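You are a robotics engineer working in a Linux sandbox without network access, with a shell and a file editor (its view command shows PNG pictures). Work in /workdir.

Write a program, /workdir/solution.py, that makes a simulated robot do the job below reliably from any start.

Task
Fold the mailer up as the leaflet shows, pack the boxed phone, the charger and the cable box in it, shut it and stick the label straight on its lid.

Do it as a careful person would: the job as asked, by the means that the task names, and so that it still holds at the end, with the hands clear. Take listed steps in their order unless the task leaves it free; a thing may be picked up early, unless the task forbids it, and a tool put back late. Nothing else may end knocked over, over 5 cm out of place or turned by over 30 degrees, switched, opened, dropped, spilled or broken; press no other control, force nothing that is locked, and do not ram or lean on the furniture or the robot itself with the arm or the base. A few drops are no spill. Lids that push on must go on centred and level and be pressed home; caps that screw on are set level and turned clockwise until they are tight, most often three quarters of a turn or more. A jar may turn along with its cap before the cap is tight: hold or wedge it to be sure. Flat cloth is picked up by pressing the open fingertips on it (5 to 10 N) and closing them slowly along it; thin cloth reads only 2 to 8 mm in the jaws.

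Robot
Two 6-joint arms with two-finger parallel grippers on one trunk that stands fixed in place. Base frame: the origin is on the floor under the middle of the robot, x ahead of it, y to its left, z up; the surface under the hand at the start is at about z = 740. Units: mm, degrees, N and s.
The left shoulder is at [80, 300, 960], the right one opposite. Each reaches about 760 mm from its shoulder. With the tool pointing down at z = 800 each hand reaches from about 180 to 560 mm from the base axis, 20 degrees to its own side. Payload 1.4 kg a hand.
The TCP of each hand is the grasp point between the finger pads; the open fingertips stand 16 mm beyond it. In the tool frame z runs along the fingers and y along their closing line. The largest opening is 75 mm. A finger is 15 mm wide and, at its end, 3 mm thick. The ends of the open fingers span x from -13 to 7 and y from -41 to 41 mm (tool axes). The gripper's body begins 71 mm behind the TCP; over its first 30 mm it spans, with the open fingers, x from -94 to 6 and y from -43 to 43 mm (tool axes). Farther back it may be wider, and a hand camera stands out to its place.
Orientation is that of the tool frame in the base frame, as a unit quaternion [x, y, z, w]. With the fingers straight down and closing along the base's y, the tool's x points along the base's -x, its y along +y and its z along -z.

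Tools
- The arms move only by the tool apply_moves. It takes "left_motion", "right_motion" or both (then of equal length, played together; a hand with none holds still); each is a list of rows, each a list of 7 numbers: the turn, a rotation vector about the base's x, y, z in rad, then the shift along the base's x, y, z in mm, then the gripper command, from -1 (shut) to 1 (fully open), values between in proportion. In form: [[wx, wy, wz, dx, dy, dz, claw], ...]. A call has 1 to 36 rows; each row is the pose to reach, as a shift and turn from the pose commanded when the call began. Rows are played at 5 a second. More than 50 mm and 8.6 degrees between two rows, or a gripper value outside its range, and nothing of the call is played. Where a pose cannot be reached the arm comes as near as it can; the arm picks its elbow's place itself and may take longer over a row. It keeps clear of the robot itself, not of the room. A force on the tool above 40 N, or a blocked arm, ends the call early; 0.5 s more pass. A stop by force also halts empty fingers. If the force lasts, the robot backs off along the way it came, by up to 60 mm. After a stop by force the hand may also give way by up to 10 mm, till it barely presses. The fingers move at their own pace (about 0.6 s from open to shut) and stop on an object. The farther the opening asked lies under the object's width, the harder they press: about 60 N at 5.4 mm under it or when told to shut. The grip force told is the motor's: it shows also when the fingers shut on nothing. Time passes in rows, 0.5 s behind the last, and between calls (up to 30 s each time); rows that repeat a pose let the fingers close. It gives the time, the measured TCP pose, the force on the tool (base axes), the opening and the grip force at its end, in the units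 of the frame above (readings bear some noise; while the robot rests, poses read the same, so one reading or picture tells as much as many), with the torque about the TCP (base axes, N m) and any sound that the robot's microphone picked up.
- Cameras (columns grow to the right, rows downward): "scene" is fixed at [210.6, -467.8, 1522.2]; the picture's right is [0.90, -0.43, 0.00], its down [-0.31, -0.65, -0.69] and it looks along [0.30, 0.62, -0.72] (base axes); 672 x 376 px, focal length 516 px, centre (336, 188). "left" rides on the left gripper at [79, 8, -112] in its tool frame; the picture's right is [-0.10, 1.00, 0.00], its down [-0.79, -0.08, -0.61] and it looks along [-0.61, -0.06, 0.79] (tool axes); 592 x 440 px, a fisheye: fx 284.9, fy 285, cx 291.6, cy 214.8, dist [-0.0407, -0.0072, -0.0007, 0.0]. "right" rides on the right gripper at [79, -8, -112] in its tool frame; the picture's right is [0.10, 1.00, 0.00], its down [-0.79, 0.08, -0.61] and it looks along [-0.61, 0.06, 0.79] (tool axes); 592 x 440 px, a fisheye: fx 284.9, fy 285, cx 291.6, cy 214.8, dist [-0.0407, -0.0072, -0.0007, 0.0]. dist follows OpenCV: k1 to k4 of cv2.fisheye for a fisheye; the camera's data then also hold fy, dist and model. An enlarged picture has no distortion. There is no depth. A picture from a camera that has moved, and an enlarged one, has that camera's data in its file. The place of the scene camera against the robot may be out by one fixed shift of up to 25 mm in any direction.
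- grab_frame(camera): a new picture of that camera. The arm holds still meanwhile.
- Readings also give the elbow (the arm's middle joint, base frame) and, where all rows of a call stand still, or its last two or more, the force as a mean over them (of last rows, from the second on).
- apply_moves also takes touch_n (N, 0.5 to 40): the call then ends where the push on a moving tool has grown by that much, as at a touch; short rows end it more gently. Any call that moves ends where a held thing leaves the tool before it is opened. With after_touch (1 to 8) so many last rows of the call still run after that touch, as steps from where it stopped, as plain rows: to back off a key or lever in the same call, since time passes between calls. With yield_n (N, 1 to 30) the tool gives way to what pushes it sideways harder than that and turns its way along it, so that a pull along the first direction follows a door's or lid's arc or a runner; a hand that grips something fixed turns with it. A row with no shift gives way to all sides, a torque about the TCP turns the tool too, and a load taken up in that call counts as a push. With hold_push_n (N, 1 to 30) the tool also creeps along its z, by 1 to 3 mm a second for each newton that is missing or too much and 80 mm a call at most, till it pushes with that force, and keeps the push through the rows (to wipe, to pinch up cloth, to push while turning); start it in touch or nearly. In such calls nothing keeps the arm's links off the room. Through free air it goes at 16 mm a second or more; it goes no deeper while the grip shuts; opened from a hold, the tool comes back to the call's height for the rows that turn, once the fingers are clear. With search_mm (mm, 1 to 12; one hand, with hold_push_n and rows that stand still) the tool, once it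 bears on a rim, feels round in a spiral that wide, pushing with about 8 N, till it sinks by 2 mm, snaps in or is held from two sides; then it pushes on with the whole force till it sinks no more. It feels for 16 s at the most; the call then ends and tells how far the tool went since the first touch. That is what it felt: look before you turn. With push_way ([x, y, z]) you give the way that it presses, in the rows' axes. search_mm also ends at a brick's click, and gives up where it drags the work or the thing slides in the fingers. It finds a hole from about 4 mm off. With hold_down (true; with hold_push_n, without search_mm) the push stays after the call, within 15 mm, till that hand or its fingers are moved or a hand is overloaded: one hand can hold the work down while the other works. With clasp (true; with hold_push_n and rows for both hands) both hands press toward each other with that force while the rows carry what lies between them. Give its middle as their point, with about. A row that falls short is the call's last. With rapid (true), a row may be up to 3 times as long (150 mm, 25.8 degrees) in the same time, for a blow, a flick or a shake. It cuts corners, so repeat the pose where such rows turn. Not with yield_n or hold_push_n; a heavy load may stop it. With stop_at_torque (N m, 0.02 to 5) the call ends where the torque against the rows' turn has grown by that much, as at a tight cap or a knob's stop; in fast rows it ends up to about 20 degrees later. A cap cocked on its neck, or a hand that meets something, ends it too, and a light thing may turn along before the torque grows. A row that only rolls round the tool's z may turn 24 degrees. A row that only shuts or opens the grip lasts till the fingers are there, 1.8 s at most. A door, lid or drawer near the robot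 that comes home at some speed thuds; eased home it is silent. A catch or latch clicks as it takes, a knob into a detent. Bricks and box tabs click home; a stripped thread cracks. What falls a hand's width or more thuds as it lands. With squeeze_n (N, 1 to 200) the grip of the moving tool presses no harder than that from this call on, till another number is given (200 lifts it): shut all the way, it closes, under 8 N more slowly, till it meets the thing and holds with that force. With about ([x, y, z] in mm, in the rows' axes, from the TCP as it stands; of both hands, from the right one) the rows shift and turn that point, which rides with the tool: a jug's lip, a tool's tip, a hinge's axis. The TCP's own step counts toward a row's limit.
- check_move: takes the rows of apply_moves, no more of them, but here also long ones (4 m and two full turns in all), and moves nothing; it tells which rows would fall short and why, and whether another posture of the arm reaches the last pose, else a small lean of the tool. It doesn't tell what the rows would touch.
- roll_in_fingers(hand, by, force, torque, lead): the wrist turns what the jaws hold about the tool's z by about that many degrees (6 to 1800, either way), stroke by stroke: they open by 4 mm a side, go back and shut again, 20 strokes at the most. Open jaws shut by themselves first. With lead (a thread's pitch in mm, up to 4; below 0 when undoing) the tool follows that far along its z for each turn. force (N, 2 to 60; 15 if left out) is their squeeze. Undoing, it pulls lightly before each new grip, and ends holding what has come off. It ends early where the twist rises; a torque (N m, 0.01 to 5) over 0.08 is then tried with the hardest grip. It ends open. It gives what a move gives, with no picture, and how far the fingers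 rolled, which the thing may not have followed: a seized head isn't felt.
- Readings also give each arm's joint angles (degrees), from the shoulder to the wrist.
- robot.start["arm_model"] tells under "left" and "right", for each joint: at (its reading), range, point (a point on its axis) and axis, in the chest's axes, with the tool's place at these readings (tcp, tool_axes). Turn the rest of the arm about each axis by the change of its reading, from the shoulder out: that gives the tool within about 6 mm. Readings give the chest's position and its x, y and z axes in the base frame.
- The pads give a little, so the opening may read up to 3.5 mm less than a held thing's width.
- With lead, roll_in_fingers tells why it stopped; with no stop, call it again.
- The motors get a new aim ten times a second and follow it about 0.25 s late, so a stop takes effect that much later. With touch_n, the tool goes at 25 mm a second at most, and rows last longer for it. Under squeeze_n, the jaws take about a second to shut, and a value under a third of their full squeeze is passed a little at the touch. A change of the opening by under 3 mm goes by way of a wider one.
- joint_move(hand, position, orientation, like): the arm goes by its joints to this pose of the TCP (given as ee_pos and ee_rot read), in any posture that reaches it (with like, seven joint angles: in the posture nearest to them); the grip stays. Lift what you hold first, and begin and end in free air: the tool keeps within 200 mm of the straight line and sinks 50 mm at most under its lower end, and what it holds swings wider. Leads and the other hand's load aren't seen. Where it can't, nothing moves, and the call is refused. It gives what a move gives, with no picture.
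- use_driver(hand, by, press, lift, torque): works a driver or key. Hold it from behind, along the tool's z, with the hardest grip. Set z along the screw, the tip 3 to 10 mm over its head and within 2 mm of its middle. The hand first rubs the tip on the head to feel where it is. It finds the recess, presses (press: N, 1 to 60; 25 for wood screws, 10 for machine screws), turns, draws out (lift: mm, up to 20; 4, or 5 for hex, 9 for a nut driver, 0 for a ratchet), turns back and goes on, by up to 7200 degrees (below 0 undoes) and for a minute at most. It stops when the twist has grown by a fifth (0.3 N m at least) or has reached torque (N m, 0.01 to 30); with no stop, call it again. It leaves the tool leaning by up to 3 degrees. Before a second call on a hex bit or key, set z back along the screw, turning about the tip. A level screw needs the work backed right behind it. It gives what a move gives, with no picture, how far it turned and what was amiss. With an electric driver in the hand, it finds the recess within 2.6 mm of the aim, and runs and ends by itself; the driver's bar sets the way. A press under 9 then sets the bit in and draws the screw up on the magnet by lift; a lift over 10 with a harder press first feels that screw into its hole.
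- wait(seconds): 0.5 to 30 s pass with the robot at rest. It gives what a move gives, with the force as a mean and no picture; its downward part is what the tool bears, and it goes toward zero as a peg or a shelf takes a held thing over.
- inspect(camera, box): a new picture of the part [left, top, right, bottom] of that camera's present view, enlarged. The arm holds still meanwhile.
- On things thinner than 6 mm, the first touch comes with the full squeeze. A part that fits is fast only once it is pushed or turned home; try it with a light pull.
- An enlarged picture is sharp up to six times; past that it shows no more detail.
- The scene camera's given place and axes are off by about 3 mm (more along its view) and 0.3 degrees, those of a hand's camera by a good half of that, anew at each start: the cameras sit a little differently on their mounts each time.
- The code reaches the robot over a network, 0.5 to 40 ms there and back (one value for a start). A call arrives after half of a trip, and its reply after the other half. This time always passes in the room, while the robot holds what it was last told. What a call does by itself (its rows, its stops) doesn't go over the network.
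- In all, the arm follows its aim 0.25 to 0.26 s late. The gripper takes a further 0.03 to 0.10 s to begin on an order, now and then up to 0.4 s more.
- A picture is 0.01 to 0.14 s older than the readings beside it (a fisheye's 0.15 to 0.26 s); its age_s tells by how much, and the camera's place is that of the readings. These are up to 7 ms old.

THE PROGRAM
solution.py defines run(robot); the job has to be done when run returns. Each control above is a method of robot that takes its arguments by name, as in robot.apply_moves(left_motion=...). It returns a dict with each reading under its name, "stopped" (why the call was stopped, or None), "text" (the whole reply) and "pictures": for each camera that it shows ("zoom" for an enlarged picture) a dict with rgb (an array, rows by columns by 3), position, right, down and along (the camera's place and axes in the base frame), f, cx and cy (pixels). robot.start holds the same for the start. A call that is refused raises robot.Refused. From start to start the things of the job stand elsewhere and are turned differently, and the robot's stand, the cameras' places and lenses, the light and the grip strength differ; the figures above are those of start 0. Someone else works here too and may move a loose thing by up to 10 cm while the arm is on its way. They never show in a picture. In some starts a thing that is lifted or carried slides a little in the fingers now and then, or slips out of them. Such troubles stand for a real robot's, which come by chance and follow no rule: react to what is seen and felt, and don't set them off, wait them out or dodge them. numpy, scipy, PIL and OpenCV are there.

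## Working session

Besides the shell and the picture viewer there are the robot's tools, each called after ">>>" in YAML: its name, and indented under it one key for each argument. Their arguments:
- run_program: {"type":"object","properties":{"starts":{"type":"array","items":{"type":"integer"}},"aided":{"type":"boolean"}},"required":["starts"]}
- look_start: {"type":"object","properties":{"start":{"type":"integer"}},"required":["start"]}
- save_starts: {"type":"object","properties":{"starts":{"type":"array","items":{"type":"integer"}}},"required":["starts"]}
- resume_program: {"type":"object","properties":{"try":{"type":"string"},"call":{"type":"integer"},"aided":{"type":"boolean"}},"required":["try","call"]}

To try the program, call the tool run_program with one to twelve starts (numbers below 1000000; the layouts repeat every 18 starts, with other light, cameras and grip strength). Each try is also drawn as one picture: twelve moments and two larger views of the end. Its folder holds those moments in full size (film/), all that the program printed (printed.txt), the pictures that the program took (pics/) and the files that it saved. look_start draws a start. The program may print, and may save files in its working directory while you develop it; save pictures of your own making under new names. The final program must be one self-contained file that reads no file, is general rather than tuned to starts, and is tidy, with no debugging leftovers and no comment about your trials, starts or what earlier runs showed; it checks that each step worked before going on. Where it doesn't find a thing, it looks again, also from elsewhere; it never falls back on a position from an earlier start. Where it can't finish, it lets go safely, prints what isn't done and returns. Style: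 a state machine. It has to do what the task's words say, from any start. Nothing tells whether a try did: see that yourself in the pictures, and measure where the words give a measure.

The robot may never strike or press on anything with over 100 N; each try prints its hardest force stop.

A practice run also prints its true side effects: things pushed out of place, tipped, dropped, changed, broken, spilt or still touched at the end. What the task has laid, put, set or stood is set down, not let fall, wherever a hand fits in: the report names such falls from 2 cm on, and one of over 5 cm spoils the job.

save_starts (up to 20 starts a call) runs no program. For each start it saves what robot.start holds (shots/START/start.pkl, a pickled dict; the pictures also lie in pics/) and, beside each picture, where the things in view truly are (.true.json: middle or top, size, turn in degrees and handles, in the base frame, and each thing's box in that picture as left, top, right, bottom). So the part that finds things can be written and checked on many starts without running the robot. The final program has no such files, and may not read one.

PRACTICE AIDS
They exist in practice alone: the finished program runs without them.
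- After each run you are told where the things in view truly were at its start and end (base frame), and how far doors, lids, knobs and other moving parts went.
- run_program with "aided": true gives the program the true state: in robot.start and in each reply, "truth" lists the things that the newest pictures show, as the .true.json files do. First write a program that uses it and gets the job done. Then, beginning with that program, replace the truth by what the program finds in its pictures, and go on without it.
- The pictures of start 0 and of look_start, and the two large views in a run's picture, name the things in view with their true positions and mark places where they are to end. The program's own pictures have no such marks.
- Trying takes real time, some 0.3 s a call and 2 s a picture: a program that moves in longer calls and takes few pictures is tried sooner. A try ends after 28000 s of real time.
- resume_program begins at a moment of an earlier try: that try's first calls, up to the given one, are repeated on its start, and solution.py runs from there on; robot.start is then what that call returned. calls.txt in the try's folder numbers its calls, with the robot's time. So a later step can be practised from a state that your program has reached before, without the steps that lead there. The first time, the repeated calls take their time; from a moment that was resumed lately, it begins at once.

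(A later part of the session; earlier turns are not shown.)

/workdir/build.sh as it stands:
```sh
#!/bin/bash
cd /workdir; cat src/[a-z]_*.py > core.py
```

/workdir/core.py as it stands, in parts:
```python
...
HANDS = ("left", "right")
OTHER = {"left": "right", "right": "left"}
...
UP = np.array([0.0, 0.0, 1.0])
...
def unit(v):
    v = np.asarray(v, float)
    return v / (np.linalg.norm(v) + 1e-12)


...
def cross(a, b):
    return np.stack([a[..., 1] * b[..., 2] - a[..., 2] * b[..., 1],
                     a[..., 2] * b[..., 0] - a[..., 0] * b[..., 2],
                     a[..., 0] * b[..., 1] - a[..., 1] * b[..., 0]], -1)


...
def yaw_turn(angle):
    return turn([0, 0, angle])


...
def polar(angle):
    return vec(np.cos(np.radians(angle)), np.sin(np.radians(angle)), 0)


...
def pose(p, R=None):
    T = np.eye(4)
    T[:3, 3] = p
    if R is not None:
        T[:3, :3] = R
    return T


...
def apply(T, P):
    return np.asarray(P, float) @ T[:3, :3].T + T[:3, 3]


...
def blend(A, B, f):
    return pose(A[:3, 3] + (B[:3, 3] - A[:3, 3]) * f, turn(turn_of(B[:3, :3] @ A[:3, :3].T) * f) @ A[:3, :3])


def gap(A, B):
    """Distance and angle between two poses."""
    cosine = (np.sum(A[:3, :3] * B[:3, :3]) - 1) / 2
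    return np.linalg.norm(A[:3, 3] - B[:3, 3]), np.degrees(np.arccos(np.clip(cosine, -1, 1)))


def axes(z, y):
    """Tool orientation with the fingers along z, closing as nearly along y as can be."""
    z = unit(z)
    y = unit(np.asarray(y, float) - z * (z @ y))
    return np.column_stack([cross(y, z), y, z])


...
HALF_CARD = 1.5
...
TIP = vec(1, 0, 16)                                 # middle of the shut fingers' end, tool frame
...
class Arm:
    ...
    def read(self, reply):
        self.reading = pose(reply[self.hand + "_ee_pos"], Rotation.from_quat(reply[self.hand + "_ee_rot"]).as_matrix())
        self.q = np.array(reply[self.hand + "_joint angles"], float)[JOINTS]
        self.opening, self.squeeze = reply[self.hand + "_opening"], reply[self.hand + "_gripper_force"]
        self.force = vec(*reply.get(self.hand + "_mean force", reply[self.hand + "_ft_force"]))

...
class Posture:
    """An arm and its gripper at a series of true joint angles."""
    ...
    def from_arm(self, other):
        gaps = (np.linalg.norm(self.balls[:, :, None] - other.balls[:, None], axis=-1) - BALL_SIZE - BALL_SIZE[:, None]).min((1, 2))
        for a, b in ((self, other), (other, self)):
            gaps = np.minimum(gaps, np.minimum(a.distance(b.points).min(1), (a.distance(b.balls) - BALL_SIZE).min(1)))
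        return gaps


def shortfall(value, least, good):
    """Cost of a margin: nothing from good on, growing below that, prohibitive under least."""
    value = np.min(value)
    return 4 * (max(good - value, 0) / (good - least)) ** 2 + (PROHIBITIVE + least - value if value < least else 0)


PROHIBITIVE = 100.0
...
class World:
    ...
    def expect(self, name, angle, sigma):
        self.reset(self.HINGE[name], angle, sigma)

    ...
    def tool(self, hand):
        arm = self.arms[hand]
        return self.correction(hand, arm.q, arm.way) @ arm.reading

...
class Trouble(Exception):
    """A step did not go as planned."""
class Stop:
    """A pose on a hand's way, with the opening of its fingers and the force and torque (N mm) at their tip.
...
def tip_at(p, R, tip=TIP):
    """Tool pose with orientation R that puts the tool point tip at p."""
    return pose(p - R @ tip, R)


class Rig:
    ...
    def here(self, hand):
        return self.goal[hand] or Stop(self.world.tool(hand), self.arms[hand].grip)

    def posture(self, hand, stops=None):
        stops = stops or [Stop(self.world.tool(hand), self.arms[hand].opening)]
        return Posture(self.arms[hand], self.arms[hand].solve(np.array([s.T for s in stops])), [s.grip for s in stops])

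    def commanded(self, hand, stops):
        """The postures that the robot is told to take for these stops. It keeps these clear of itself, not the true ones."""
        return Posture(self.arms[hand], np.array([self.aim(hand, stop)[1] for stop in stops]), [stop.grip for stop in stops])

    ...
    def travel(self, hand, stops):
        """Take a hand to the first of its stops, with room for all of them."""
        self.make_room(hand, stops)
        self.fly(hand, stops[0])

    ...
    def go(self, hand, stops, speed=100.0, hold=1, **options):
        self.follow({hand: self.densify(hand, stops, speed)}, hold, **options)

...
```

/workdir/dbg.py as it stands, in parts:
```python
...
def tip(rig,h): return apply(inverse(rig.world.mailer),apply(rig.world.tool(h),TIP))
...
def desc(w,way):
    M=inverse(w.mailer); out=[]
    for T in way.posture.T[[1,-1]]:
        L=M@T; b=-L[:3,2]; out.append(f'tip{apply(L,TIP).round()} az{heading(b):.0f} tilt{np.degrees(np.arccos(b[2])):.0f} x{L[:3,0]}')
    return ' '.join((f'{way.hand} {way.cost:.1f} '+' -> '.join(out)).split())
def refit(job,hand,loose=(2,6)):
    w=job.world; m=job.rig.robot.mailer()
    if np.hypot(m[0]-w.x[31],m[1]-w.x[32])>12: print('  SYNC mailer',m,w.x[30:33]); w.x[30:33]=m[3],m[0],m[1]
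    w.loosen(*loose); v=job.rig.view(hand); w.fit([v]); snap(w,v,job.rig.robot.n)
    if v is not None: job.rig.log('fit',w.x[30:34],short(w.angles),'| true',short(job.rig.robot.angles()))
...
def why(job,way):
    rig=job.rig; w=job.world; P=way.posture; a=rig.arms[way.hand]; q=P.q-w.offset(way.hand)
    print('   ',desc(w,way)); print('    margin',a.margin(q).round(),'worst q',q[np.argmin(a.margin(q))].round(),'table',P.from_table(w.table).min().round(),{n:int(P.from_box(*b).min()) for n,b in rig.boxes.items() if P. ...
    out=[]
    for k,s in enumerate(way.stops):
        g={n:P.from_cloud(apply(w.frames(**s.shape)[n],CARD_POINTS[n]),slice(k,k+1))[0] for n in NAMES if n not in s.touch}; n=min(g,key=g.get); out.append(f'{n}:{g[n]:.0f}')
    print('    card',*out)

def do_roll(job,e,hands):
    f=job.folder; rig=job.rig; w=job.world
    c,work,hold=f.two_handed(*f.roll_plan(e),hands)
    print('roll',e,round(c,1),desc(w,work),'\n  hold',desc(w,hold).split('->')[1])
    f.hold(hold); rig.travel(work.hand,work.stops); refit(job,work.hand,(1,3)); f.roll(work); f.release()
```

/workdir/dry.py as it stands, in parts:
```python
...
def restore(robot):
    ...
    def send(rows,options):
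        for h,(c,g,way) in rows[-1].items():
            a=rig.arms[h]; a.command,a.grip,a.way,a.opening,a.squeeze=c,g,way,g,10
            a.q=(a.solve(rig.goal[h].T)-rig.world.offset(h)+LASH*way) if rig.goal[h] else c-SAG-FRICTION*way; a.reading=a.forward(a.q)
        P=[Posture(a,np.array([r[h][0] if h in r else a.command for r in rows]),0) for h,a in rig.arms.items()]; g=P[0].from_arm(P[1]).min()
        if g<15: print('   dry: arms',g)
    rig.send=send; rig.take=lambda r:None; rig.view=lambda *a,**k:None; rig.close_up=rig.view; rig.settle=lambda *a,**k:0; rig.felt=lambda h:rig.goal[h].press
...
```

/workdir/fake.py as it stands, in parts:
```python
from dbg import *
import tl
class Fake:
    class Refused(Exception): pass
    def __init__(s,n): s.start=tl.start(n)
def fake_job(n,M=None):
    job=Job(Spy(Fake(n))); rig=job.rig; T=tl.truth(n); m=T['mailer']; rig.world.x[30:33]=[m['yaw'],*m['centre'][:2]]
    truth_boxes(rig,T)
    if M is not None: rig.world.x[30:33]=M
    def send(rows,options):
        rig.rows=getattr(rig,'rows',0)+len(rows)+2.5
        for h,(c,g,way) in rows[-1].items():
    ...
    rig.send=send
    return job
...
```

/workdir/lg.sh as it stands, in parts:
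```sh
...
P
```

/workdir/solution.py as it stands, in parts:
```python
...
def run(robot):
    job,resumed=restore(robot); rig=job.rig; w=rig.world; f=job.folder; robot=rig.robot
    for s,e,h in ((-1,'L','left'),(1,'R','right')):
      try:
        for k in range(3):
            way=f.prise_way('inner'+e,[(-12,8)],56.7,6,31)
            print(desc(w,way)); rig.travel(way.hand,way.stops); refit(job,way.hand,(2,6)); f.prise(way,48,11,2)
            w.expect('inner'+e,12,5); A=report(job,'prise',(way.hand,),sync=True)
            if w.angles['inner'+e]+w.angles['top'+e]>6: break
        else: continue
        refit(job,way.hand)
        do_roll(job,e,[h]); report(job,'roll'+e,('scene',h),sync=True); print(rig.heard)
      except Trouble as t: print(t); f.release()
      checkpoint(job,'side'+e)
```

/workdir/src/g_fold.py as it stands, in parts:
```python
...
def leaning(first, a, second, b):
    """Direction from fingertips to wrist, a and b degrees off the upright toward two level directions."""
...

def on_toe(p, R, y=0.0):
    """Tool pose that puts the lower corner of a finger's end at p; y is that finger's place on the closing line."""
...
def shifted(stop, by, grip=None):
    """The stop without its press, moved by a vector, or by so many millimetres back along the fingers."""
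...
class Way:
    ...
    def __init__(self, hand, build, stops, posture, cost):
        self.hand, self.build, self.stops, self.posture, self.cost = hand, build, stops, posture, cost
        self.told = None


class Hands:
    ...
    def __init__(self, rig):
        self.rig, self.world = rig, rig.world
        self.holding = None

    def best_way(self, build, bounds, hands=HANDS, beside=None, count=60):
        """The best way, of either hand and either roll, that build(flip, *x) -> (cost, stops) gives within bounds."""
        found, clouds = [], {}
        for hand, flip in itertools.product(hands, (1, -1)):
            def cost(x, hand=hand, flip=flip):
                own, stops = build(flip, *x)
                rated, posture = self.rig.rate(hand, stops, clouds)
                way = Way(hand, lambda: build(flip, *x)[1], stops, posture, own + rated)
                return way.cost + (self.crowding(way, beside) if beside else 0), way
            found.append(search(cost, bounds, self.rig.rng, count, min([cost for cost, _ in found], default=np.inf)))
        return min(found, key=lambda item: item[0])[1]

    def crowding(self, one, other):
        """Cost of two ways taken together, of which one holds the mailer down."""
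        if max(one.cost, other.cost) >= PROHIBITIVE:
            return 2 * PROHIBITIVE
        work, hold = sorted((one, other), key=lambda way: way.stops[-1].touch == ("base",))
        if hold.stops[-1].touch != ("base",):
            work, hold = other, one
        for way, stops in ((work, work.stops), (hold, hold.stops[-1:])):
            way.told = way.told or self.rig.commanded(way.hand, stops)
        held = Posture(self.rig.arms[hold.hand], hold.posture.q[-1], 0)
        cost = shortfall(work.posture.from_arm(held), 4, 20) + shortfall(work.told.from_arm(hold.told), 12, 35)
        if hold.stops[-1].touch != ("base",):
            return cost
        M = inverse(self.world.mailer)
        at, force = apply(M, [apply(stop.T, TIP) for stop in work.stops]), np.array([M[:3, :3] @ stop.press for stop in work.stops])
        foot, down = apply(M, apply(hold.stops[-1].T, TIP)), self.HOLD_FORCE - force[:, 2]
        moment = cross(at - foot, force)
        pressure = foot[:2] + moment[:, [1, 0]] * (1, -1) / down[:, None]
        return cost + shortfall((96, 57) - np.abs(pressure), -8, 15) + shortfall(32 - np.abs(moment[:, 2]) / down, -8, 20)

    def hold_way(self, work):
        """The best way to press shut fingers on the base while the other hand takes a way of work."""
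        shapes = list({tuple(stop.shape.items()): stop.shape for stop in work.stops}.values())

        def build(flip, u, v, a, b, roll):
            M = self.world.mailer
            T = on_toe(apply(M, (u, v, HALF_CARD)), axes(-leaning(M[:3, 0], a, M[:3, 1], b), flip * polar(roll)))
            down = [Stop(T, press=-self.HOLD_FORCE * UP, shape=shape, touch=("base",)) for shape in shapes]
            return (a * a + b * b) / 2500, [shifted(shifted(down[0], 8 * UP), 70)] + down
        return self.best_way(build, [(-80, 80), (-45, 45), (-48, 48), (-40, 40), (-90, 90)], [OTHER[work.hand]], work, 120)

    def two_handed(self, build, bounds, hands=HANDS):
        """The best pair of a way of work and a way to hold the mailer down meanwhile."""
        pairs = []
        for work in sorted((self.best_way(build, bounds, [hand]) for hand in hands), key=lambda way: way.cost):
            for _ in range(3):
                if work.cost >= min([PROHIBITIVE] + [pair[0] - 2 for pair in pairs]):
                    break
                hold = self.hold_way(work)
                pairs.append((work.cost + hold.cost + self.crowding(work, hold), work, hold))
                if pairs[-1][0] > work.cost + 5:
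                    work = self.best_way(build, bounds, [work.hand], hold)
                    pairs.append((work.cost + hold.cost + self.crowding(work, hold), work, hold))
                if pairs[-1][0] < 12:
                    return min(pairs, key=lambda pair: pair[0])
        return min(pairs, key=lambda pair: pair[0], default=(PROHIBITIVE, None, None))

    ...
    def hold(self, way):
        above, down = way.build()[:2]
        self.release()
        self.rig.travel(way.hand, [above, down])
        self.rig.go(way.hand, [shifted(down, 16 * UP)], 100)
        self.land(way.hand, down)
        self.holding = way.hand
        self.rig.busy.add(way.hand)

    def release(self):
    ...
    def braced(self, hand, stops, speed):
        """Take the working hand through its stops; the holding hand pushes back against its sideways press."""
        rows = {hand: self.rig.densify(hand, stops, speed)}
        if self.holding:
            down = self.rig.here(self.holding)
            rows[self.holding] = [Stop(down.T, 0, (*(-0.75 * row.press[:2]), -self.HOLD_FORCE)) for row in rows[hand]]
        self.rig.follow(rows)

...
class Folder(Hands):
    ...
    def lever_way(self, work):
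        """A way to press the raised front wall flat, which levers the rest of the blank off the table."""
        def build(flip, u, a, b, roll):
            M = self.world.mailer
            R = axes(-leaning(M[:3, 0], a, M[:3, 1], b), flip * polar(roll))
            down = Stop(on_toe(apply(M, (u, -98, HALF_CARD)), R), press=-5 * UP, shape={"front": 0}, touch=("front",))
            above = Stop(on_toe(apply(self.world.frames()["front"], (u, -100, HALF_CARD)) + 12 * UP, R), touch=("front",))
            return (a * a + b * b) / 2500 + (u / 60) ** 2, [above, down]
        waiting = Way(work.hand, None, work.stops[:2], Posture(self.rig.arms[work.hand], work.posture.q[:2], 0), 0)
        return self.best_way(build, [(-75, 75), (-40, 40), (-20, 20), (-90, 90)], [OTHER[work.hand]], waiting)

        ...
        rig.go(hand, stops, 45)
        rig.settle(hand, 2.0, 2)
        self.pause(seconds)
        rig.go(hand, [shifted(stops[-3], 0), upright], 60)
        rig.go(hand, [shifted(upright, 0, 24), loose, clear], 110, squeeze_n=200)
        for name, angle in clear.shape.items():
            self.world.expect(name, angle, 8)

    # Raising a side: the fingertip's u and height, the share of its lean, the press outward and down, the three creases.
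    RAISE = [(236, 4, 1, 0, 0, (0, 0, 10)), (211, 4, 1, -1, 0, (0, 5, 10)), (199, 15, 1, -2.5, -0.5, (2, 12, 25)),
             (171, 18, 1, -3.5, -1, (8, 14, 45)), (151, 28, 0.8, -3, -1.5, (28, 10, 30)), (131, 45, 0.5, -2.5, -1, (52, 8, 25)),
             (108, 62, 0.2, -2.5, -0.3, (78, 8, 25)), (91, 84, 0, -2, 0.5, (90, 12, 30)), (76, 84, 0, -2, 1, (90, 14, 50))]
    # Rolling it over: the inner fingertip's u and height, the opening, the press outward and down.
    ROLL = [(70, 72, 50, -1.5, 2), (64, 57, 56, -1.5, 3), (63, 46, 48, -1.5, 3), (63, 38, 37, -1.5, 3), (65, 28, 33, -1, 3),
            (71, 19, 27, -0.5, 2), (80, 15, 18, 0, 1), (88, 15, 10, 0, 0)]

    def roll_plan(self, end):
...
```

```bash
cd /workdir; cp src/g_fold.py old/g_fold_058.py
python - <<'EOF'
p='src/g_fold.py'; s=open(p).read()
a=s.index('    # Raising a side:')
s=s[:a]+'''    # Raising a side: the fingertip's u and height, how far the hand has turned, the press outward and down, the three creases.
    RAISE = [(236, 4, 0, 0, 0, (0, 0, 10)), (213, 4, 0, -1.2, 0, (0, 5, 10)), (206, 19, 0, -2, -0.8, (2, 10, 15)),
             (198, 35, 0, -2, -1, (4, 12, 30)), (186, 40, 0, -2, -0.5, (4, 12, 42)), (170, 18, 0, -3, 0, (8, 12, 42)),
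             (152, 25, 0.15, -3, -1.5, (28, 10, 30)), (135, 40, 0.5, -3, -1.2, (52, 8, 25)), (114, 50, 0.85, -3.5, -0.5, (78, 8, 25)),
             (100, 50, 1, -5, 0, (92, 8, 25)), (85, 62, 1, -4, 18, (92, 85, 30))]
    # Tucking its inner wall in: the fingertip's u and height, the press outward and down.
    TUCK = [(46, 76, 0, 0), (55, 52, 0, 1), (58, 40, 1, 2.5), (66, 27, 2.5, 2), (77, 19, 3, 1), (86, 18, 5, 0), (87, 18, 9, 0)]

    @staticmethod
    def side_panels(end):
        return tuple(name + end for name in ("outer", "top", "inner", "front ear", "back ear"))

    def raise_plan(self, end):
        """What raises a side whose end is off the table against the ears, and presses its top flat with the finger's heel."""
        s, touch = 1 if end == "R" else -1, self.side_panels(end)

        def build(flip, v, forward, outward, swing, lean, aside):
            M = self.world.mailer
            out, back = s * M[:3, 0], M[:3, 1]
            heel = out * polar(swing)[0] + back * polar(swing)[1]
            fingers = -leaning(heel, lean, cross(UP, heel), aside)
            first, last = (pose((0, 0, 0), R) for R in (axes(-leaning(-back, forward, out, outward), flip * out), axes(fingers, cross(heel, fingers))))
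            stops = [Stop(tip_at(apply(M, (s * u, v, height - HALF_CARD)), blend(first, last, turned)[:3, :3]), 0,
                          across * out - down * UP, dict(zip(touch, angles)), touch) for u, height, turned, across, down, angles in self.RAISE]
            stops[:2] = [shifted(stop, UP * (self.world.table + 2 - on_toe(apply(stop.T, TIP), stop.T[:3, :3])[2, 3] + stop.T[2, 3]
                                             - apply(stop.T, TIP)[2]) * 0) if False else stop for stop in stops[:2]]
            cost = (v / 30) ** 2 + (forward / 22) ** 2 + ((outward - 33) / 9) ** 2 + (swing / 35) ** 2 + ((lean - 28) / 5) ** 2 + (aside / 15) ** 2
            return cost + (gap(first, last)[1] / 120) ** 4, [shifted(stops[0], 35 * UP)] + stops
        return build, [(-30, 25), (-10, 25), (18, 45), (0, 55), (20, 34), (-20, 20)]

    def tuck_plan(self, end):
        """What rolls the inner wall of a side, whose top is held flat, down till its tabs drop into the slots."""
        s, touch = 1 if end == "R" else -1, self.side_panels(end)

        def build(flip, v, forward, inward, roll):
            M = self.world.mailer
            out = s * M[:3, 0]
            R = axes(-leaning(-M[:3, 1], forward, -out, inward), flip * yaw_turn(roll) @ out)
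            stops = [Stop(tip_at(apply(M, (s * u, v, height - HALF_CARD)), R), 0, across * out - down * UP,
                          dict(zip(touch, (92, 85, 60))), touch) for u, height, across, down in self.TUCK]
            return (v / 30) ** 2 + ((inward - 28) / 14) ** 2 + (roll / 50) ** 2, [shifted(stops[0], 25)] + stops
        return build, [(-38, 30), (-10, 35), (15, 50), (-50, 50)]

    def side_ways(self, end):
        """The ways to raise a side, to hold the mailer down meanwhile, and to tuck the inner wall in; their cost."""
        raising = self.best_way(*self.raise_plan(end), count=90)
        for _ in range(3):
            tuck = self.best_way(*self.tuck_plan(end), [OTHER[raising.hand]], lambda way: self.crowding(way, raising))
            if self.crowding(tuck, raising) < 3:
                break
            raising = self.best_way(*self.raise_plan(end), [raising.hand], lambda way: self.crowding(tuck, way), 90)
        hold = self.hold_way(raising)
        cost = raising.cost + tuck.cost + hold.cost + self.crowding(tuck, raising) + self.crowding(raising, hold)
        return cost, raising, hold, tuck

    def raise_side(self, way):
        """The finger pushes the outer wall to its stop, climbs till it has slid over the top, and takes over the holding."""
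        rig, hand = self.rig, way.hand
        above, ready, *stops, pressed = way.build()
        rig.go(hand, [ready], 45)
        for stop in stops:
            self.braced(hand, [stop], 45)
        wall, inward, R = self.tip(hand), unit(stops[-1].press), pressed.T[:3, :3]
        wall[2] = apply(stops[-1].T, TIP)[2]
        for rise in np.arange(13, 34, 2.5):
            self.braced(hand, [Stop(tip_at(wall + rise * UP + 8 * inward, R), 0, 3.5 * inward)], 30)
            if (self.tip(hand) - wall) @ inward > 12:
                break
        self.braced(hand, [Stop(tip_at(self.tip(hand) + 3 * inward - 10 * UP, R), 0, pressed.press)], 15)
        for name, angle in pressed.shape.items():
            self.world.expect(name, angle, 8)
        self.release()
        self.grasped(hand)

    def tuck(self, way):
        rig, hand = self.rig, way.hand
        above, ready, *stops = way.build()
        rig.go(hand, [ready], 80)
        rig.heard = ""
        for stop in stops:
            self.braced(hand, [stop], 40)
            if "click" in rig.heard:
                break
        self.braced(hand, [shifted(stops[-3], 0), shifted(stops[-3], 70)], 80)
        for name in ready.shape:
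            self.world.expect(name, 90, 4)
'''
a=s.index('            stops[:2] = [shifted(stop, UP * (self'); b=s.index('            cost = (v / 30) ** 2 + (forward / 22)')
s=s[:a]+s[b:]
# general holder
s=s.replace('''    def best_way(self, build, bounds, hands=HANDS, beside=None, count=60):
        """The best way, of either hand and either roll, that build(flip, *x) -> (cost, stops) gives within bounds."""''','''    def tip(self, hand):
        return apply(self.world.tool(hand), TIP)

    def best_way(self, build, bounds, hands=HANDS, beside=None, count=60):
        """The best way, of either hand and either roll, that build(flip, *x) -> (cost, stops) gives within bounds.
        beside(way) tells what it costs to take it together with a way of the other hand."""''')
s=s.replace("(self.crowding(way, beside) if beside else 0)","(beside(way) if beside else 0)")
a=s.index('    def crowding('); b=s.index('        for way, stops in ((work, work.stops)')
s=s[:a]+'''    def crowding(self, work, hold):
        """Cost of a way of work taken while the other hand stays at the end of its way."""
        if max(work.cost, hold.cost) >= PROHIBITIVE:
            return 2 * PROHIBITIVE
'''+s[b:]
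s=s.replace('''        for way, stops in ((work, work.stops), (hold, hold.stops[-1:])):
            way.told = way.told or self.rig.commanded(way.hand, stops)
        held = Posture(self.rig.arms[hold.hand], hold.posture.q[-1], 0)
        cost = shortfall(work.posture.from_arm(held), 4, 20) + shortfall(work.told.from_arm(hold.told), 12, 35)
''','''        work.told = work.told or self.rig.commanded(work.hand, work.stops)
        hold.held = hold.held or (Posture(self.rig.arms[hold.hand], hold.posture.q[-1], 0), self.rig.commanded(hold.hand, hold.stops[-1:]))
        cost = shortfall(work.posture.from_arm(hold.held[0]), 4, 20) + shortfall(work.told.from_arm(hold.held[1]), 12, 35)
''')
s=s.replace("        self.told = None\n","        self.told = self.held = None\n")
s=s.replace("[OTHER[work.hand]], work, 120)","[OTHER[work.hand]],\n                             lambda way: self.crowding(work, way), 120)")
s=s.replace("self.best_way(build, bounds, [work.hand], hold)","self.best_way(build, bounds, [work.hand], lambda way: self.crowding(way, hold))")
s=s.replace("[OTHER[work.hand]], waiting)","[OTHER[work.hand]],\n                             lambda way: self.crowding(waiting, way))")
s=s.replace('''        self.holding = way.hand
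        self.rig.busy.add(way.hand)
''','''        self.grasped(way.hand)

    def grasped(self, hand):
        """From now on this hand holds the mailer, with the press that it has."""
        self.holding, self.holding_press = hand, self.rig.here(hand).press
        self.rig.busy.add(hand)
''')
s=s.replace("        self.holding = None\n\n    def tip","        self.holding = self.holding_press = None\n\n    def tip")
s=s.replace("Stop(down.T, 0, (*(-0.75 * row.press[:2]), -self.HOLD_FORCE))","Stop(down.T, 0, self.holding_press - (0.75, 0.75, 0) * row.press)")
open(p,'w').write(s)
p='dbg.py'; s=open(p).read()
a=s.index('def do_roll')
s=s[:a]+'''def do_roll(job,e):
    f=job.folder; rig=job.rig; w=job.world
    c,up,hold,tuck=f.side_ways(e)
    print('roll',e,round(c,1),desc(w,up),'\\n  hold',desc(w,hold).split('->')[1],'\\n  tuck',desc(w,tuck).split('->')[1],f.crowding(tuck,up),f.crowding(up,hold))
    if c>100: why(job,up); why(job,tuck); raise Trouble('no way')
    f.hold(hold); rig.travel(up.hand,up.stops); refit(job,up.hand,(1,3)); f.raise_side(up)
    rig.travel(tuck.hand,tuck.stops); refit(job,tuck.hand,(1,3)); f.tuck(tuck); f.release()
'''
open(p,'w').write(s)
EOF
./build.sh; sed -i 's/do_roll(job,e,\[h\])/do_roll(job,e)/' solution.py; python dry.py 054_start10 203 2>&1 | tail -25
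```

```text
left 2.3 tip[-189. -7. 1.] az-103 tilt11 x[ 0. -1. -0.2] -> tip[-182. -7. 19.] az-22 tilt30 x[-0.1 -1. -0.2]
prise
roll L 12.0 left 4.3 tip[-236. 15. 3.] az-154 tilt30 x[ 0. -1. -0.2] -> tip[-85. 15. 61.] az177 tilt32 x[ 0.6 -0.7 0.4] 
  hold  tip[ 6. -27. 2.] az-56 tilt6 x[-0.6 -0.8 -0. ] 
  tuck  tip[-87. -27. 16.] az0 tilt42 x[-0.6 -0.5 0.6] 2.8519486230074347 0.0
   dry: arms 8.060185474303836
   dry: arms -1.7275263354119659
   dry: arms -7.309422411954699
   dry: arms 5.901081223370917
rollL

right 4.6 tip[189. 8. 2.] az-82 tilt18 x[-0. -1. -0.3] -> tip[181. 8. 19.] az-146 tilt33 x[ 0.1 -1. -0.3]
prise
roll R 7.2 right 2.9 tip[236. -30. 2.] az-31 tilt33 x[-0. -0.9 -0.3] -> tip[ 85. -30. 60.] az-2 tilt30 x[-0.8 -0.2 0.5] 
  hold  tip[-57. -14. 2.] az145 tilt2 x[-1. 0.2 -0. ] 
  tuck  tip[ 87. -15. 17.] az-165 tilt49 x[ 0.3 -1. 0. ] 1.2791995918259442 0.0
rollR

dry ok 15.179805535
```

```bash
cd /workdir; sed -i "s/if g<15: print('   dry: arms',g)/if g<12: print('   dry: arms',round(g),[f.name for f in __import__('traceback').extract_stack()[-7:-2]])/" dry.py; python dry.py 054_start10 203 2>&1 | grep dry
```

```text
   dry: arms 8 ['run', 'do_roll', 'tuck', 'braced', 'follow']
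   dry: arms -2 ['run', 'do_roll', 'tuck', 'braced', 'follow']
   dry: arms -7 ['run', 'do_roll', 'tuck', 'braced', 'follow']
   dry: arms 6 ['run', 'do_roll', 'tuck', 'braced', 'follow']
dry ok 15.29400443
```

```bash
cd /workdir; python - <<'EOF'
p='src/g_fold.py'; s=open(p).read()
s=s.replace('''            self.braced(hand, [stop], 40)
            if "click"''','''            rig.go(hand, [stop], 40)
            if "click"''')
s=s.replace("self.braced(hand, [shifted(stops[-3], 0), shifted(stops[-3], 70)], 80)","rig.go(hand, [shifted(stops[-3], 0), shifted(stops[-3], 70)], 80)")
s=s.replace("(85, 62, 1, -4, 18, (92, 85, 30))","(85, 62, 1, -3, 18, (92, 85, 30))").replace("(87, 18, 9, 0)]","(87, 18, 8, 0)]")
open(p,'w').write(s)
EOF
./build.sh; python dry.py 054_start10 203 2>&1 | grep -A2 -E "dry|roll "
```

```text
roll L 12.5 left 5.4 tip[-236. -24. 3.] az-169 tilt34 x[ 0. -1. -0.1] -> tip[-85. -24. 61.] az-174 tilt29 x[ 0.7 -0.5 0.4] 
  hold  tip[ 37. -39. 2.] az-44 tilt2 x[-0. -1. -0.] 
  tuck  tip[-87. 3. 16.] az-24 tilt51 x[-0.4 -0.9 -0. ] 3.187340663762307 0.0
--
roll R 6.7 right 3.1 tip[236. -30. 2.] az-32 tilt38 x[-0. -0.9 -0.4] -> tip[ 85. -30. 60.] az-7 tilt27 x[-0.9 -0.2 0.4] 
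  hold  tip[-48. 5. 2.] az-171 tilt9 x[-1. -0. -0.1] 
  tuck  tip[87. 9. 17.] az-149 tilt51 x[ 0.4 -0.9 -0.2] 1.4327254444957762 0.0
--
dry ok 15.308439332
```

>>> resume_program:
  try: "054_start10"
  call: 203
  aided: true

```text
start 10: the program ran to its end; ended at 552 s after 55 calls; force stops 1, the hardest at 40 N; side effects: wm box right side is still touched; picture: runs/059_start10/film.png
truly, at the start (base frame, mm): mailer middle [359.0, -2.0, 741.0], turned -91.0 degrees; boxed phone middle [293.0, 288.0, 750.0], turned -84.0 degrees; mailer inside top [363.0, -2.0, 743.0], turned -91.0 degrees; charger middle [450.0, 286.0, 753.0], turned 91.0 degrees; cable box middle [505.0, 185.0, 749.0], turned 11.0 degrees; label middle [465.0, -295.0, 815.0], turned -103.0 degrees; mailer right outer wall middle [357.0, -128.0, 741.0], turned to -0.0 degrees (shut 90.0, open 0.0); mailer left inner wall middle [363.0, 190.0, 741.0], turned to 0.0 degrees (shut 90.0, open 0.0); mailer right front ear middle [272.0, -118.0, 741.0], turned to -0.0 degrees (shut 90.0, open 0.0); mailer right wall top middle [357.0, -160.0, 741.0], turned to 0.0 degrees (shut 90.0, open 0.0); mailer left wall top middle [362.0, 157.0, 741.0], turned to 0.0 degrees (shut 90.0, open 0.0); mailer front wall middle [273.0, 0.0, 741.0], turned to 0.0 degrees (shut 90.0, open 0.0); mailer right inner wall middle [356.0, -193.0, 741.0], turned to 0.0 degrees (shut 90.0, open 0.0); mailer left outer wall middle [362.0, 124.0, 741.0], turned to -0.0 degrees (shut 90.0, open 0.0); mailer left front ear middle [276.0, 118.0, 741.0], turned to -0.0 degrees (shut 90.0, open 0.0); mailer right back ear middle [443.0, -121.0, 741.0], turned to 0.0 degrees (shut 90.0, open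 0.0)
truly, at the end (base frame, mm): mailer middle [383.0, -13.0, 742.0], turned -95.0 degrees; boxed phone middle [293.0, 288.0, 750.0], turned -84.0 degrees; mailer inside top [387.0, -13.0, 743.0], turned -95.0 degrees; charger middle [450.0, 286.0, 753.0], turned 91.0 degrees; cable box middle [505.0, 185.0, 749.0], turned 11.0 degrees; label middle [465.0, -295.0, 815.0], turned -103.0 degrees; mailer right inner wall middle [368.0, -203.0, 742.0], turned to 0.0 degrees (shut 90.0, open 0.0); mailer right wall top middle [370.0, -171.0, 742.0], turned to 0.7 degrees (shut 90.0, open 0.0); mailer right outer wall middle [373.0, -138.0, 742.0], turned to -0.0 degrees (shut 90.0, open 0.0); mailer right back ear middle [415.0, -111.0, 775.0], turned to 84.6 degrees (shut 90.0, open 0.0); mailer left lid wing middle [495.0, 85.0, 845.0], turned to -1.2 degrees (shut 90.0, open 0.0); mailer right front ear middle [336.0, -103.0, 775.0], turned to 87.4 degrees (shut 90.0, open 0.0); mailer left back ear middle [429.0, 76.0, 775.0], turned to 90.9 degrees (shut 90.0, open 0.0); mailer left front ear middle [351.0, 90.0, 775.0], turned to 75.0 degrees (shut 90.0, open 0.0); mailer left inner wall middle [397.0, 160.0, 775.0], turned to 60.8 degrees (shut 90.0, open 0.0); mailer left outer wall middle [393.0, 113.0, 744.0], turned to 5.5 degrees (shut 90.0, open 0.0)
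truly, parts that move: mailer right outer wall turns from 90 (shut) to 0 (open) degrees: -0 at the start, -0 to 0.1 on the way, -0 at the end; mailer left inner wall turns from 90 (shut) to 0 (open) degrees: 0 at the start, 0 to 120 on the way, 60.8 at the end; mailer right front ear turns from 90 (shut) to 0 (open) degrees: -0 at the start, -0 to 87.7 on the way, 87.4 at the end; mailer right wall top turns from 90 (shut) to 0 (open) degrees: 0 at the start, -0.1 to 0.7 on the way, 0.7 at the end; mailer left wall top turns from 90 (shut) to 0 (open) degrees: 0 at the start, -1.1 to 13.4 on the way, 1.1 at the end; mailer front wall turns from 90 (shut) to 0 (open) degrees: 0 at the start, 0 to 79.8 on the way, 76.9 at the end; mailer right inner wall turns from 90 (shut) to 0 (open) degrees: 0 at the start, -0.1 to 0 on the way, 0 at the end; mailer left outer wall turns from 90 (shut) to 0 (open) degrees: -0 at the start, -0.2 to 25.2 on the way, 5.5 at the end
left 2.3 tip[-189. -7. 1.] az-103 tilt11 x[ 0. -1. -0.2] -> tip[-182. -7. 19.] az-22 tilt30 x[-0.1 -1. -0.2]
prise #215 true: innerL=13 feL=93 beL=95 front=80 back=75 lid=-18 [371, -7, 742, -92, 0] L[-178.6   -7.9   36.1] R[287.5 -35.8 174.6]
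roll L 13.8 left 6.2 tip[-236. 12. 3.] az170 tilt20 x[ 0. -1. 0.1] -> tip[-85. 12. 61.] az172 tilt34 x[ 0.6 -0.7 0.4] 
  hold  tip[ 36. -30. 2.] az-15 tilt1 x[-0.3 -0.9 0. ] 
  tuck  tip[-87. -26. 16.] az-0 tilt48 x[-0.3 -0.9 0.4] 2.255842124206569 0.0
rollL #248 true: front=77 feL=75 beL=91 back=78 feR=88 innerL=61 outerL=5 beR=91 [382, -12, 741, -95, 0] L[-98.8  22.2 126. ] R[-24.2 -27.9  62.7]
  mailer moved [-93.8 367.3 -10.1]

== CK sideL call 249 t=537 cpu=8
right 5.0 tip[190. 11. 1.] az-82 tilt18 x[-0. -1. -0.3] -> tip[182. 11. 19.] az-146 tilt33 x[ 0.1 -1. -0.3]
  SYNC mailer [382, -12, 741, -95, 0] [-93.8 367.3 -10.1]
STOPPED 257 stopped in row 2 (right hand): the force on the tool passed its limit at 40 N (the readings are from after the stop); the commanded pose is now the measured one
the move was stopped: stopped in row 2 (right hand): the force on the tool passed its limit at 40 N (the readings are from after the stop); the commanded pose is now the measured one
== CK sideR call 258 t=552 cpu=9
```

```bash
cd /workdir; ./lg.sh 059 222 262 'outerL|topL|innerL|feL|beL' | grep -v "^fit" | cut -c1-150
```

```text
223 raise_side L[-236 12 2] e[0 0 0] felt[0 0 1] innerL=13 feL=93 371  -7 -92  0
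224 braced L[-220 13 2] e[-7 1 -1] felt[3 0 -2] innerL=12 feL=93 371  -7 -92  0
225 braced L[-212 14 21] e[-6 2 4] felt[4 0 -2] innerL=25 topL=7 feL=93 beL=95 371  -7 -92  0
226 braced L[-202 14 37] e[-4 2 4] felt[4 0 -1] innerL=33 topL=12 outerL=2 beL=95 feL=93 371  -7 -92  0
227 braced L[-188 14 44] e[-2 2 6] felt[3 0 -3] innerL=51 topL=13 beL=95 feL=93 371  -7 -92  0
228 braced L[-166 12 20] e[4 0 4] felt[3 0 -2] innerL=71 topL=11 outerL=2 beL=95 feL=93 371  -7 -92  0
229 braced L[-158 14 28] e[-6 2 5] felt[6 0 -2] innerL=82 topL=12 outerL=10 beL=95 feL=93 371  -7 -92  0
230 braced L[-140 12 41 ] e[-5 0 2] felt[5 0 -1] innerL=104 topL=12 outerL=25 beL=95 feL=93 371  -7 -92  0
231 braced L[-111 14 53] e[3 2 5] felt[3 0 -2] innerL=120 beL=95 outerL=18 topL=9 feL=93 371  -7 -92  0
232 braced L[-84 12 57 ] e[16 -1 8] felt[0 0 0] beL=95 feL=93 outerL=5 innerL=62 371  -7 -92  0
233 braced L[-63 15 70] e[13 3 8] felt[0 -1 -1] beL=95 feL=93 outerL=5 innerL=61 371  -7 -92  0
234 braced L[-68 4 44] e[-8 -11 -15] felt[3 0 -16] R[32 -27 -1] e[-3 -1 1] felt[-3 1 -19] beL=94 feL=93 outerL=5 innerL=61 371  -7 -92  0
238 tuck L[-69 4 38] e[-9 -10 -21] felt[1 0 -12] R[-47 -26 77] e[-1 0 3] felt[0 0 0] feL=93 beL=90 outerL=5 innerL=61 378  -10 -93  0
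239 tuck L[-69 4 38] e[-9 -10 -21] felt[1 0 -12] R[-53 -27 48] e[2 -1 -3] felt[-1 0 -1] feL=93 beL=90 outerL=5 innerL=61 378  -10 -93  0
240 tuck L[-69 5 38] e[-9 -10 -21] felt[1 0 -12] R[-56 -30 34] e[2 -4 -4 ] felt[0 0 -1] feL=93 beL=90 outerL=5 innerL=61 378  -10 -93  0
241 tuck L[-69 5 38] e[-9 -9 -21] felt[1 0 -12] R[-68 -32 24] e[-2 -6 -1 ] felt[0 1 0] feL=93 beL=90 outerL=5 innerL=61 379  -11 -93  0
242 tuck L[-68 6 38] e[-8 -8 -22] felt[1 0 -12] R[-82 -31 20] e[-5 -5 3] felt[0 1 1] feL=93 beL=89 outerL=5 innerL=61 380  -11 -93  0
243 tuck L[-68 6 38] e[-8 -8 -22] felt[1 0 -12] R[-95 -31 24] e[-9 -5 8] felt[-1 1 1] feL=62 beL=89 outerL=5 innerL=61 381  -11 -93  0
244 tuck L[-68 6 38] e[-8 -8 -22] felt[1 0 -12] R[-96 -31 25] e[-9 -5 8] felt[-4 0 1] feL=62 beL=89 outerL=5 innerL=61 381  -11 -93  0
245 tuck L[-68 6 38] e[-8 -8 -22] felt[1 0 -12] R[-25 -27 63] e[0 -1 -2] felt[1 0 0] beL=89 feL=75 outerL=5 innerL=61 381  -11 -93  0
252 land R[189 11 8] e[0 1 1] felt[0 1 -2] o73/0 beL=91 feL=75 innerL=61 outerL=5 382  -12 -95  0
256 land R[192 5 -1] e[3 -6 0] felt[1 2 -21] o73/0 beL=91 feL=75 innerL=61 outerL=5 382  -12 -95  0
257 prise R[191 7 2] e[0 0 0] felt[0 -2 7] o70/2 beL=91 feL=75 innerL=61 outerL=6 383  -14 -95  0
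```

```bash
cd /workdir; grep -E "^25[5-7] " runs/059_start10/log.txt | cut -c1-120; python - <<'EOF'
p='src/g_fold.py'; s=open(p).read()
a=s.index('    RAISE = ['); b=s.index('    # Tucking its inner')
s=s[:a]+'''    RAISE = [(236, 4, 0, 0, 0, (0, 0, 10)), (213, 4, 0, -1.2, 0, (0, 5, 10)), (206, 19, 0, -2, -0.8, (2, 10, 15)),
             (197, 28, 0, -2.5, -0.8, (4, 12, 25)), (180, 8, 0, -3, 0, (0, 12, 38)), (164, 3, 0, -5, 0, (0, 12, 48)),
             (160, 17, 0, -4, -2.5, (14, 12, 35)), (149, 36, 0.2, -4.5, -1, (34, 8, 28)), (133, 50, 0.55, -4.5, 0, (54, 8, 25)),
             (114, 56, 0.85, -4, 0.5, (75, 8, 25)), (100, 50, 1, -5, 0, (92, 8, 25)), (85, 62, 1, -3, 18, (92, 85, 30))]
'''+s[b:]
s=s.replace("[(-30, 25), (-10, 25), (18, 45), (0, 55), (20, 34), (-20, 20)]","[(-30, 25), (-10, 25), (24, 45), (0, 55), (20, 34), (-20, 20)]")
open(p,'w').write(s)
EOF
./build.sh; python dry.py 054_start10 203 2>&1 | grep -A2 -E "dry|roll "
```

```text
255 t547 settle<land R[190. 11.3 6.7] e[0.5 0.4 -0.2] felt[0 0 -2] F5 o73.0/0 | beR=85 feR=88 beL=91 feL=75 innerL=61 ou
256 t550 land<prise R[192.3 4.6 -1.1] e[2.8 -6.2 0.5] felt[1 2 -21] F25 o73.0/0 | beR=85 feR=88 beL=91 feL=75 innerL=61 
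257 t551 prise R[191.1 7.1 2.3] e[0. 0. 0.] felt[0 -2 7] F5 o70.2/2 | beR=85 feR=87 beL=91 feL=75 innerL=61 outerL=6 m[3
roll L 6.8 left 4.1 tip[-236. 17. 3.] az-153 tilt32 x[ 0. -1. -0.3] -> tip[-85. 17. 60.] az141 tilt32 x[0.9 0.1 0.4] 
  hold  tip[ 1. -21. 2.] az-21 tilt10 x[-0.8 -0.6 0.1] 
  tuck  tip[-87. -23. 16.] az-48 tilt42 x[-0. -0.8 -0.6] 1.6562690982307533 0.0
--
roll R 6.1 right 3.8 tip[236. -30. 2.] az-29 tilt35 x[-0. -0.9 -0.3] -> tip[ 85. -30. 60.] az-7 tilt30 x[-0.8 -0.4 0.4] 
  hold  tip[-38. -25. 3.] az-141 tilt12 x[-0.7 -0.6 -0.2] 
  tuck  tip[87. -5. 17.] az-154 tilt50 x[ 0.2 -0.9 -0.2] 0.2864323674518561 0.0
--
dry ok 18.444002847
```

>>> resume_program:
  try: "054_start10"
  call: 203
  aided: true

```text
start 10: the program ran to its end; ended at 613 s after 84 calls; force stops 1, the hardest at 40 N; side effects: wm box right inner is still touched; picture: runs/060_start10/film.png
truly, at the start (base frame, mm): mailer middle [359.0, -2.0, 741.0], turned -91.0 degrees; boxed phone middle [293.0, 288.0, 750.0], turned -84.0 degrees; mailer inside top [363.0, -2.0, 743.0], turned -91.0 degrees; charger middle [450.0, 286.0, 753.0], turned 91.0 degrees; cable box middle [505.0, 185.0, 749.0], turned 11.0 degrees; label middle [465.0, -295.0, 815.0], turned -103.0 degrees; mailer right outer wall middle [357.0, -128.0, 741.0], turned to -0.0 degrees (shut 90.0, open 0.0); mailer left inner wall middle [363.0, 190.0, 741.0], turned to 0.0 degrees (shut 90.0, open 0.0); mailer right front ear middle [272.0, -118.0, 741.0], turned to -0.0 degrees (shut 90.0, open 0.0); mailer right wall top middle [357.0, -160.0, 741.0], turned to 0.0 degrees (shut 90.0, open 0.0); mailer left wall top middle [362.0, 157.0, 741.0], turned to 0.0 degrees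 (shut 90.0, open 0.0); mailer front wall middle [273.0, 0.0, 741.0], turned to 0.0 degrees (shut 90.0, open 0.0); mailer right inner wall middle [356.0, -193.0, 741.0], turned to 0.0 degrees (shut 90.0, open 0.0); mailer left outer wall middle [362.0, 124.0, 741.0], turned to -0.0 degrees (shut 90.0, open 0.0); mailer left front ear middle [276.0, 118.0, 741.0], turned to -0.0 degrees (shut 90.0, open 0.0); mailer right back ear middle [443.0, -121.0, 741.0], turned to 0.0 degrees (shut 90.0, open 0.0)
truly, at the end (base frame, mm): mailer middle [383.0, 57.0, 742.0], turned -98.0 degrees; boxed phone middle [293.0, 288.0, 750.0], turned -84.0 degrees; mailer inside top [387.0, 57.0, 743.0], turned -98.0 degrees; charger middle [450.0, 286.0, 753.0], turned 91.0 degrees; cable box middle [505.0, 185.0, 749.0], turned 11.0 degrees; label middle [465.0, -295.0, 815.0], turned -103.0 degrees; mailer right inner wall middle [355.0, -132.0, 745.0], turned to 7.9 degrees (shut 90.0, open 0.0); mailer right wall top middle [360.0, -100.0, 742.0], turned to -1.4 degrees (shut 90.0, open 0.0); mailer front wall middle [315.0, 67.0, 769.0], turned to 67.9 degrees (shut 90.0, open 0.0); mailer back wall middle [451.0, 47.0, 769.0], turned to 67.9 degrees (shut 90.0, open 0.0); mailer right outer wall middle [364.0, -68.0, 742.0], turned to 0.1 degrees (shut 90.0, open 0.0); mailer right front ear middle [325.0, -30.0, 777.0], turned to 87.0 degrees (shut 90.0, open 0.0); mailer right back ear middle [413.0, -41.0, 777.0], turned to 90.7 degrees (shut 90.0, open 0.0); mailer left front ear middle [352.0, 156.0, 777.0], turned to 88.8 degrees (shut 90.0, open 0.0); mailer lid middle [498.0, 40.0, 838.0], turned to -18.9 degrees (shut 90.0, open 0.0); mailer left inner wall middle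 [399.0, 171.0, 819.0], turned to 46.6 degrees (shut 90.0, open 0.0)
truly, parts that move: mailer right outer wall turns from 90 (shut) to 0 (open) degrees: -0 at the start, -0.2 to 0.2 on the way, 0.1 at the end; mailer left inner wall turns from 90 (shut) to 0 (open) degrees: 0 at the start, 0 to 82.6 on the way, 46.6 at the end; mailer right front ear turns from 90 (shut) to 0 (open) degrees: -0 at the start, -0 to 87.7 on the way, 87 at the end; mailer right wall top turns from 90 (shut) to 0 (open) degrees: 0 at the start, -1.9 to 8.1 on the way, -1.4 at the end; mailer left wall top turns from 90 (shut) to 0 (open) degrees: 0 at the start, -0.8 to 48.2 on the way, 26 at the end; mailer front wall turns from 90 (shut) to 0 (open) degrees: 0 at the start, 0 to 79.8 on the way, 67.9 at the end; mailer right inner wall turns from 90 (shut) to 0 (open) degrees: 0 at the start, -0.5 to 27.3 on the way, 7.9 at the end; mailer left outer wall turns from 90 (shut) to 0 (open) degrees: -0 at the start, -0.2 to 98.5 on the way, 54.1 at the end
left 2.3 tip[-189. -7. 1.] az-103 tilt11 x[ 0. -1. -0.2] -> tip[-182. -7. 19.] az-22 tilt30 x[-0.1 -1. -0.2]
prise #218 true: innerL=12 feL=93 beL=95 front=80 back=75 lid=-18 [373, -7, 741, -93, 0] L[-177.9   -7.3   36. ] R[288.2 -34.5 174.2]
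roll L 9.4 left 4.7 tip[-236. -24. 3.] az-161 tilt34 x[ 0. -1. -0.2] -> tip[-85. -24. 61.] az-168 tilt29 x[ 0.8 -0.4 0.4] 
  hold  tip[ 25. -38. 1.] az95 tilt0 x[ 0.1 -1. 0. ] 
  tuck  tip[-87. 20. 16.] az-6 tilt41 x[ 0.6 -0.5 -0.6] 2.1378581051439287 0.0
rollL #259 true: beR=91 back=68 feR=87 innerL=47 front=68 lid=-19 feL=89 topL=26 [381, 52, 741, -97, 0] L[-111.8  -28.9  139.4] R[-30.4  15.6  68.6]
  mailer moved [-94.2 372.3 -11.2]

== CK sideL call 260 t=551 cpu=9
right 4.0 tip[189. 13. 2.] az-83 tilt20 x[-0. -0.9 -0.3] -> tip[181. 13. 19.] az-143 tilt34 x[ 0.2 -0.9 -0.3]
  SYNC mailer [381, 52, 741, -97, 0] [-94.2 372.3 -11.2]
prise #272 true: innerR=11 beR=91 feR=87 innerL=47 feL=89 topL=26 front=68 [382, 52, 742, -97, 0] L[-50.7 -39.6 143.1] R[177.    5.8  35.3]
roll R 4.3 right 2.6 tip[236. -29. 2.] az-2 tilt28 x[ 0. -1. -0.] -> tip[ 85. -29. 60.] az1 tilt31 x[-0.8 -0.4 0.5] 
  hold  tip[-11. -11. 2.] az1 tilt9 x[ 0.1 -1. -0. ] 
  tuck  tip[87. 8. 17.] az-163 tilt35 x[-0.2 -0.9 -0.3] 0.09866827234695831 0.3260141577468779
STOPPED 285 stopped in row 4 (right hand): the force on the tool passed its limit at 40 N (the readings are from after the stop); the commanded pose is now the measured one
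the move was stopped: stopped in row 4 (right hand): the force on the tool passed its limit at 40 N (the readings are from after the stop); the commanded pose is now the measured one
== CK sideR call 287 t=613 cpu=17
```

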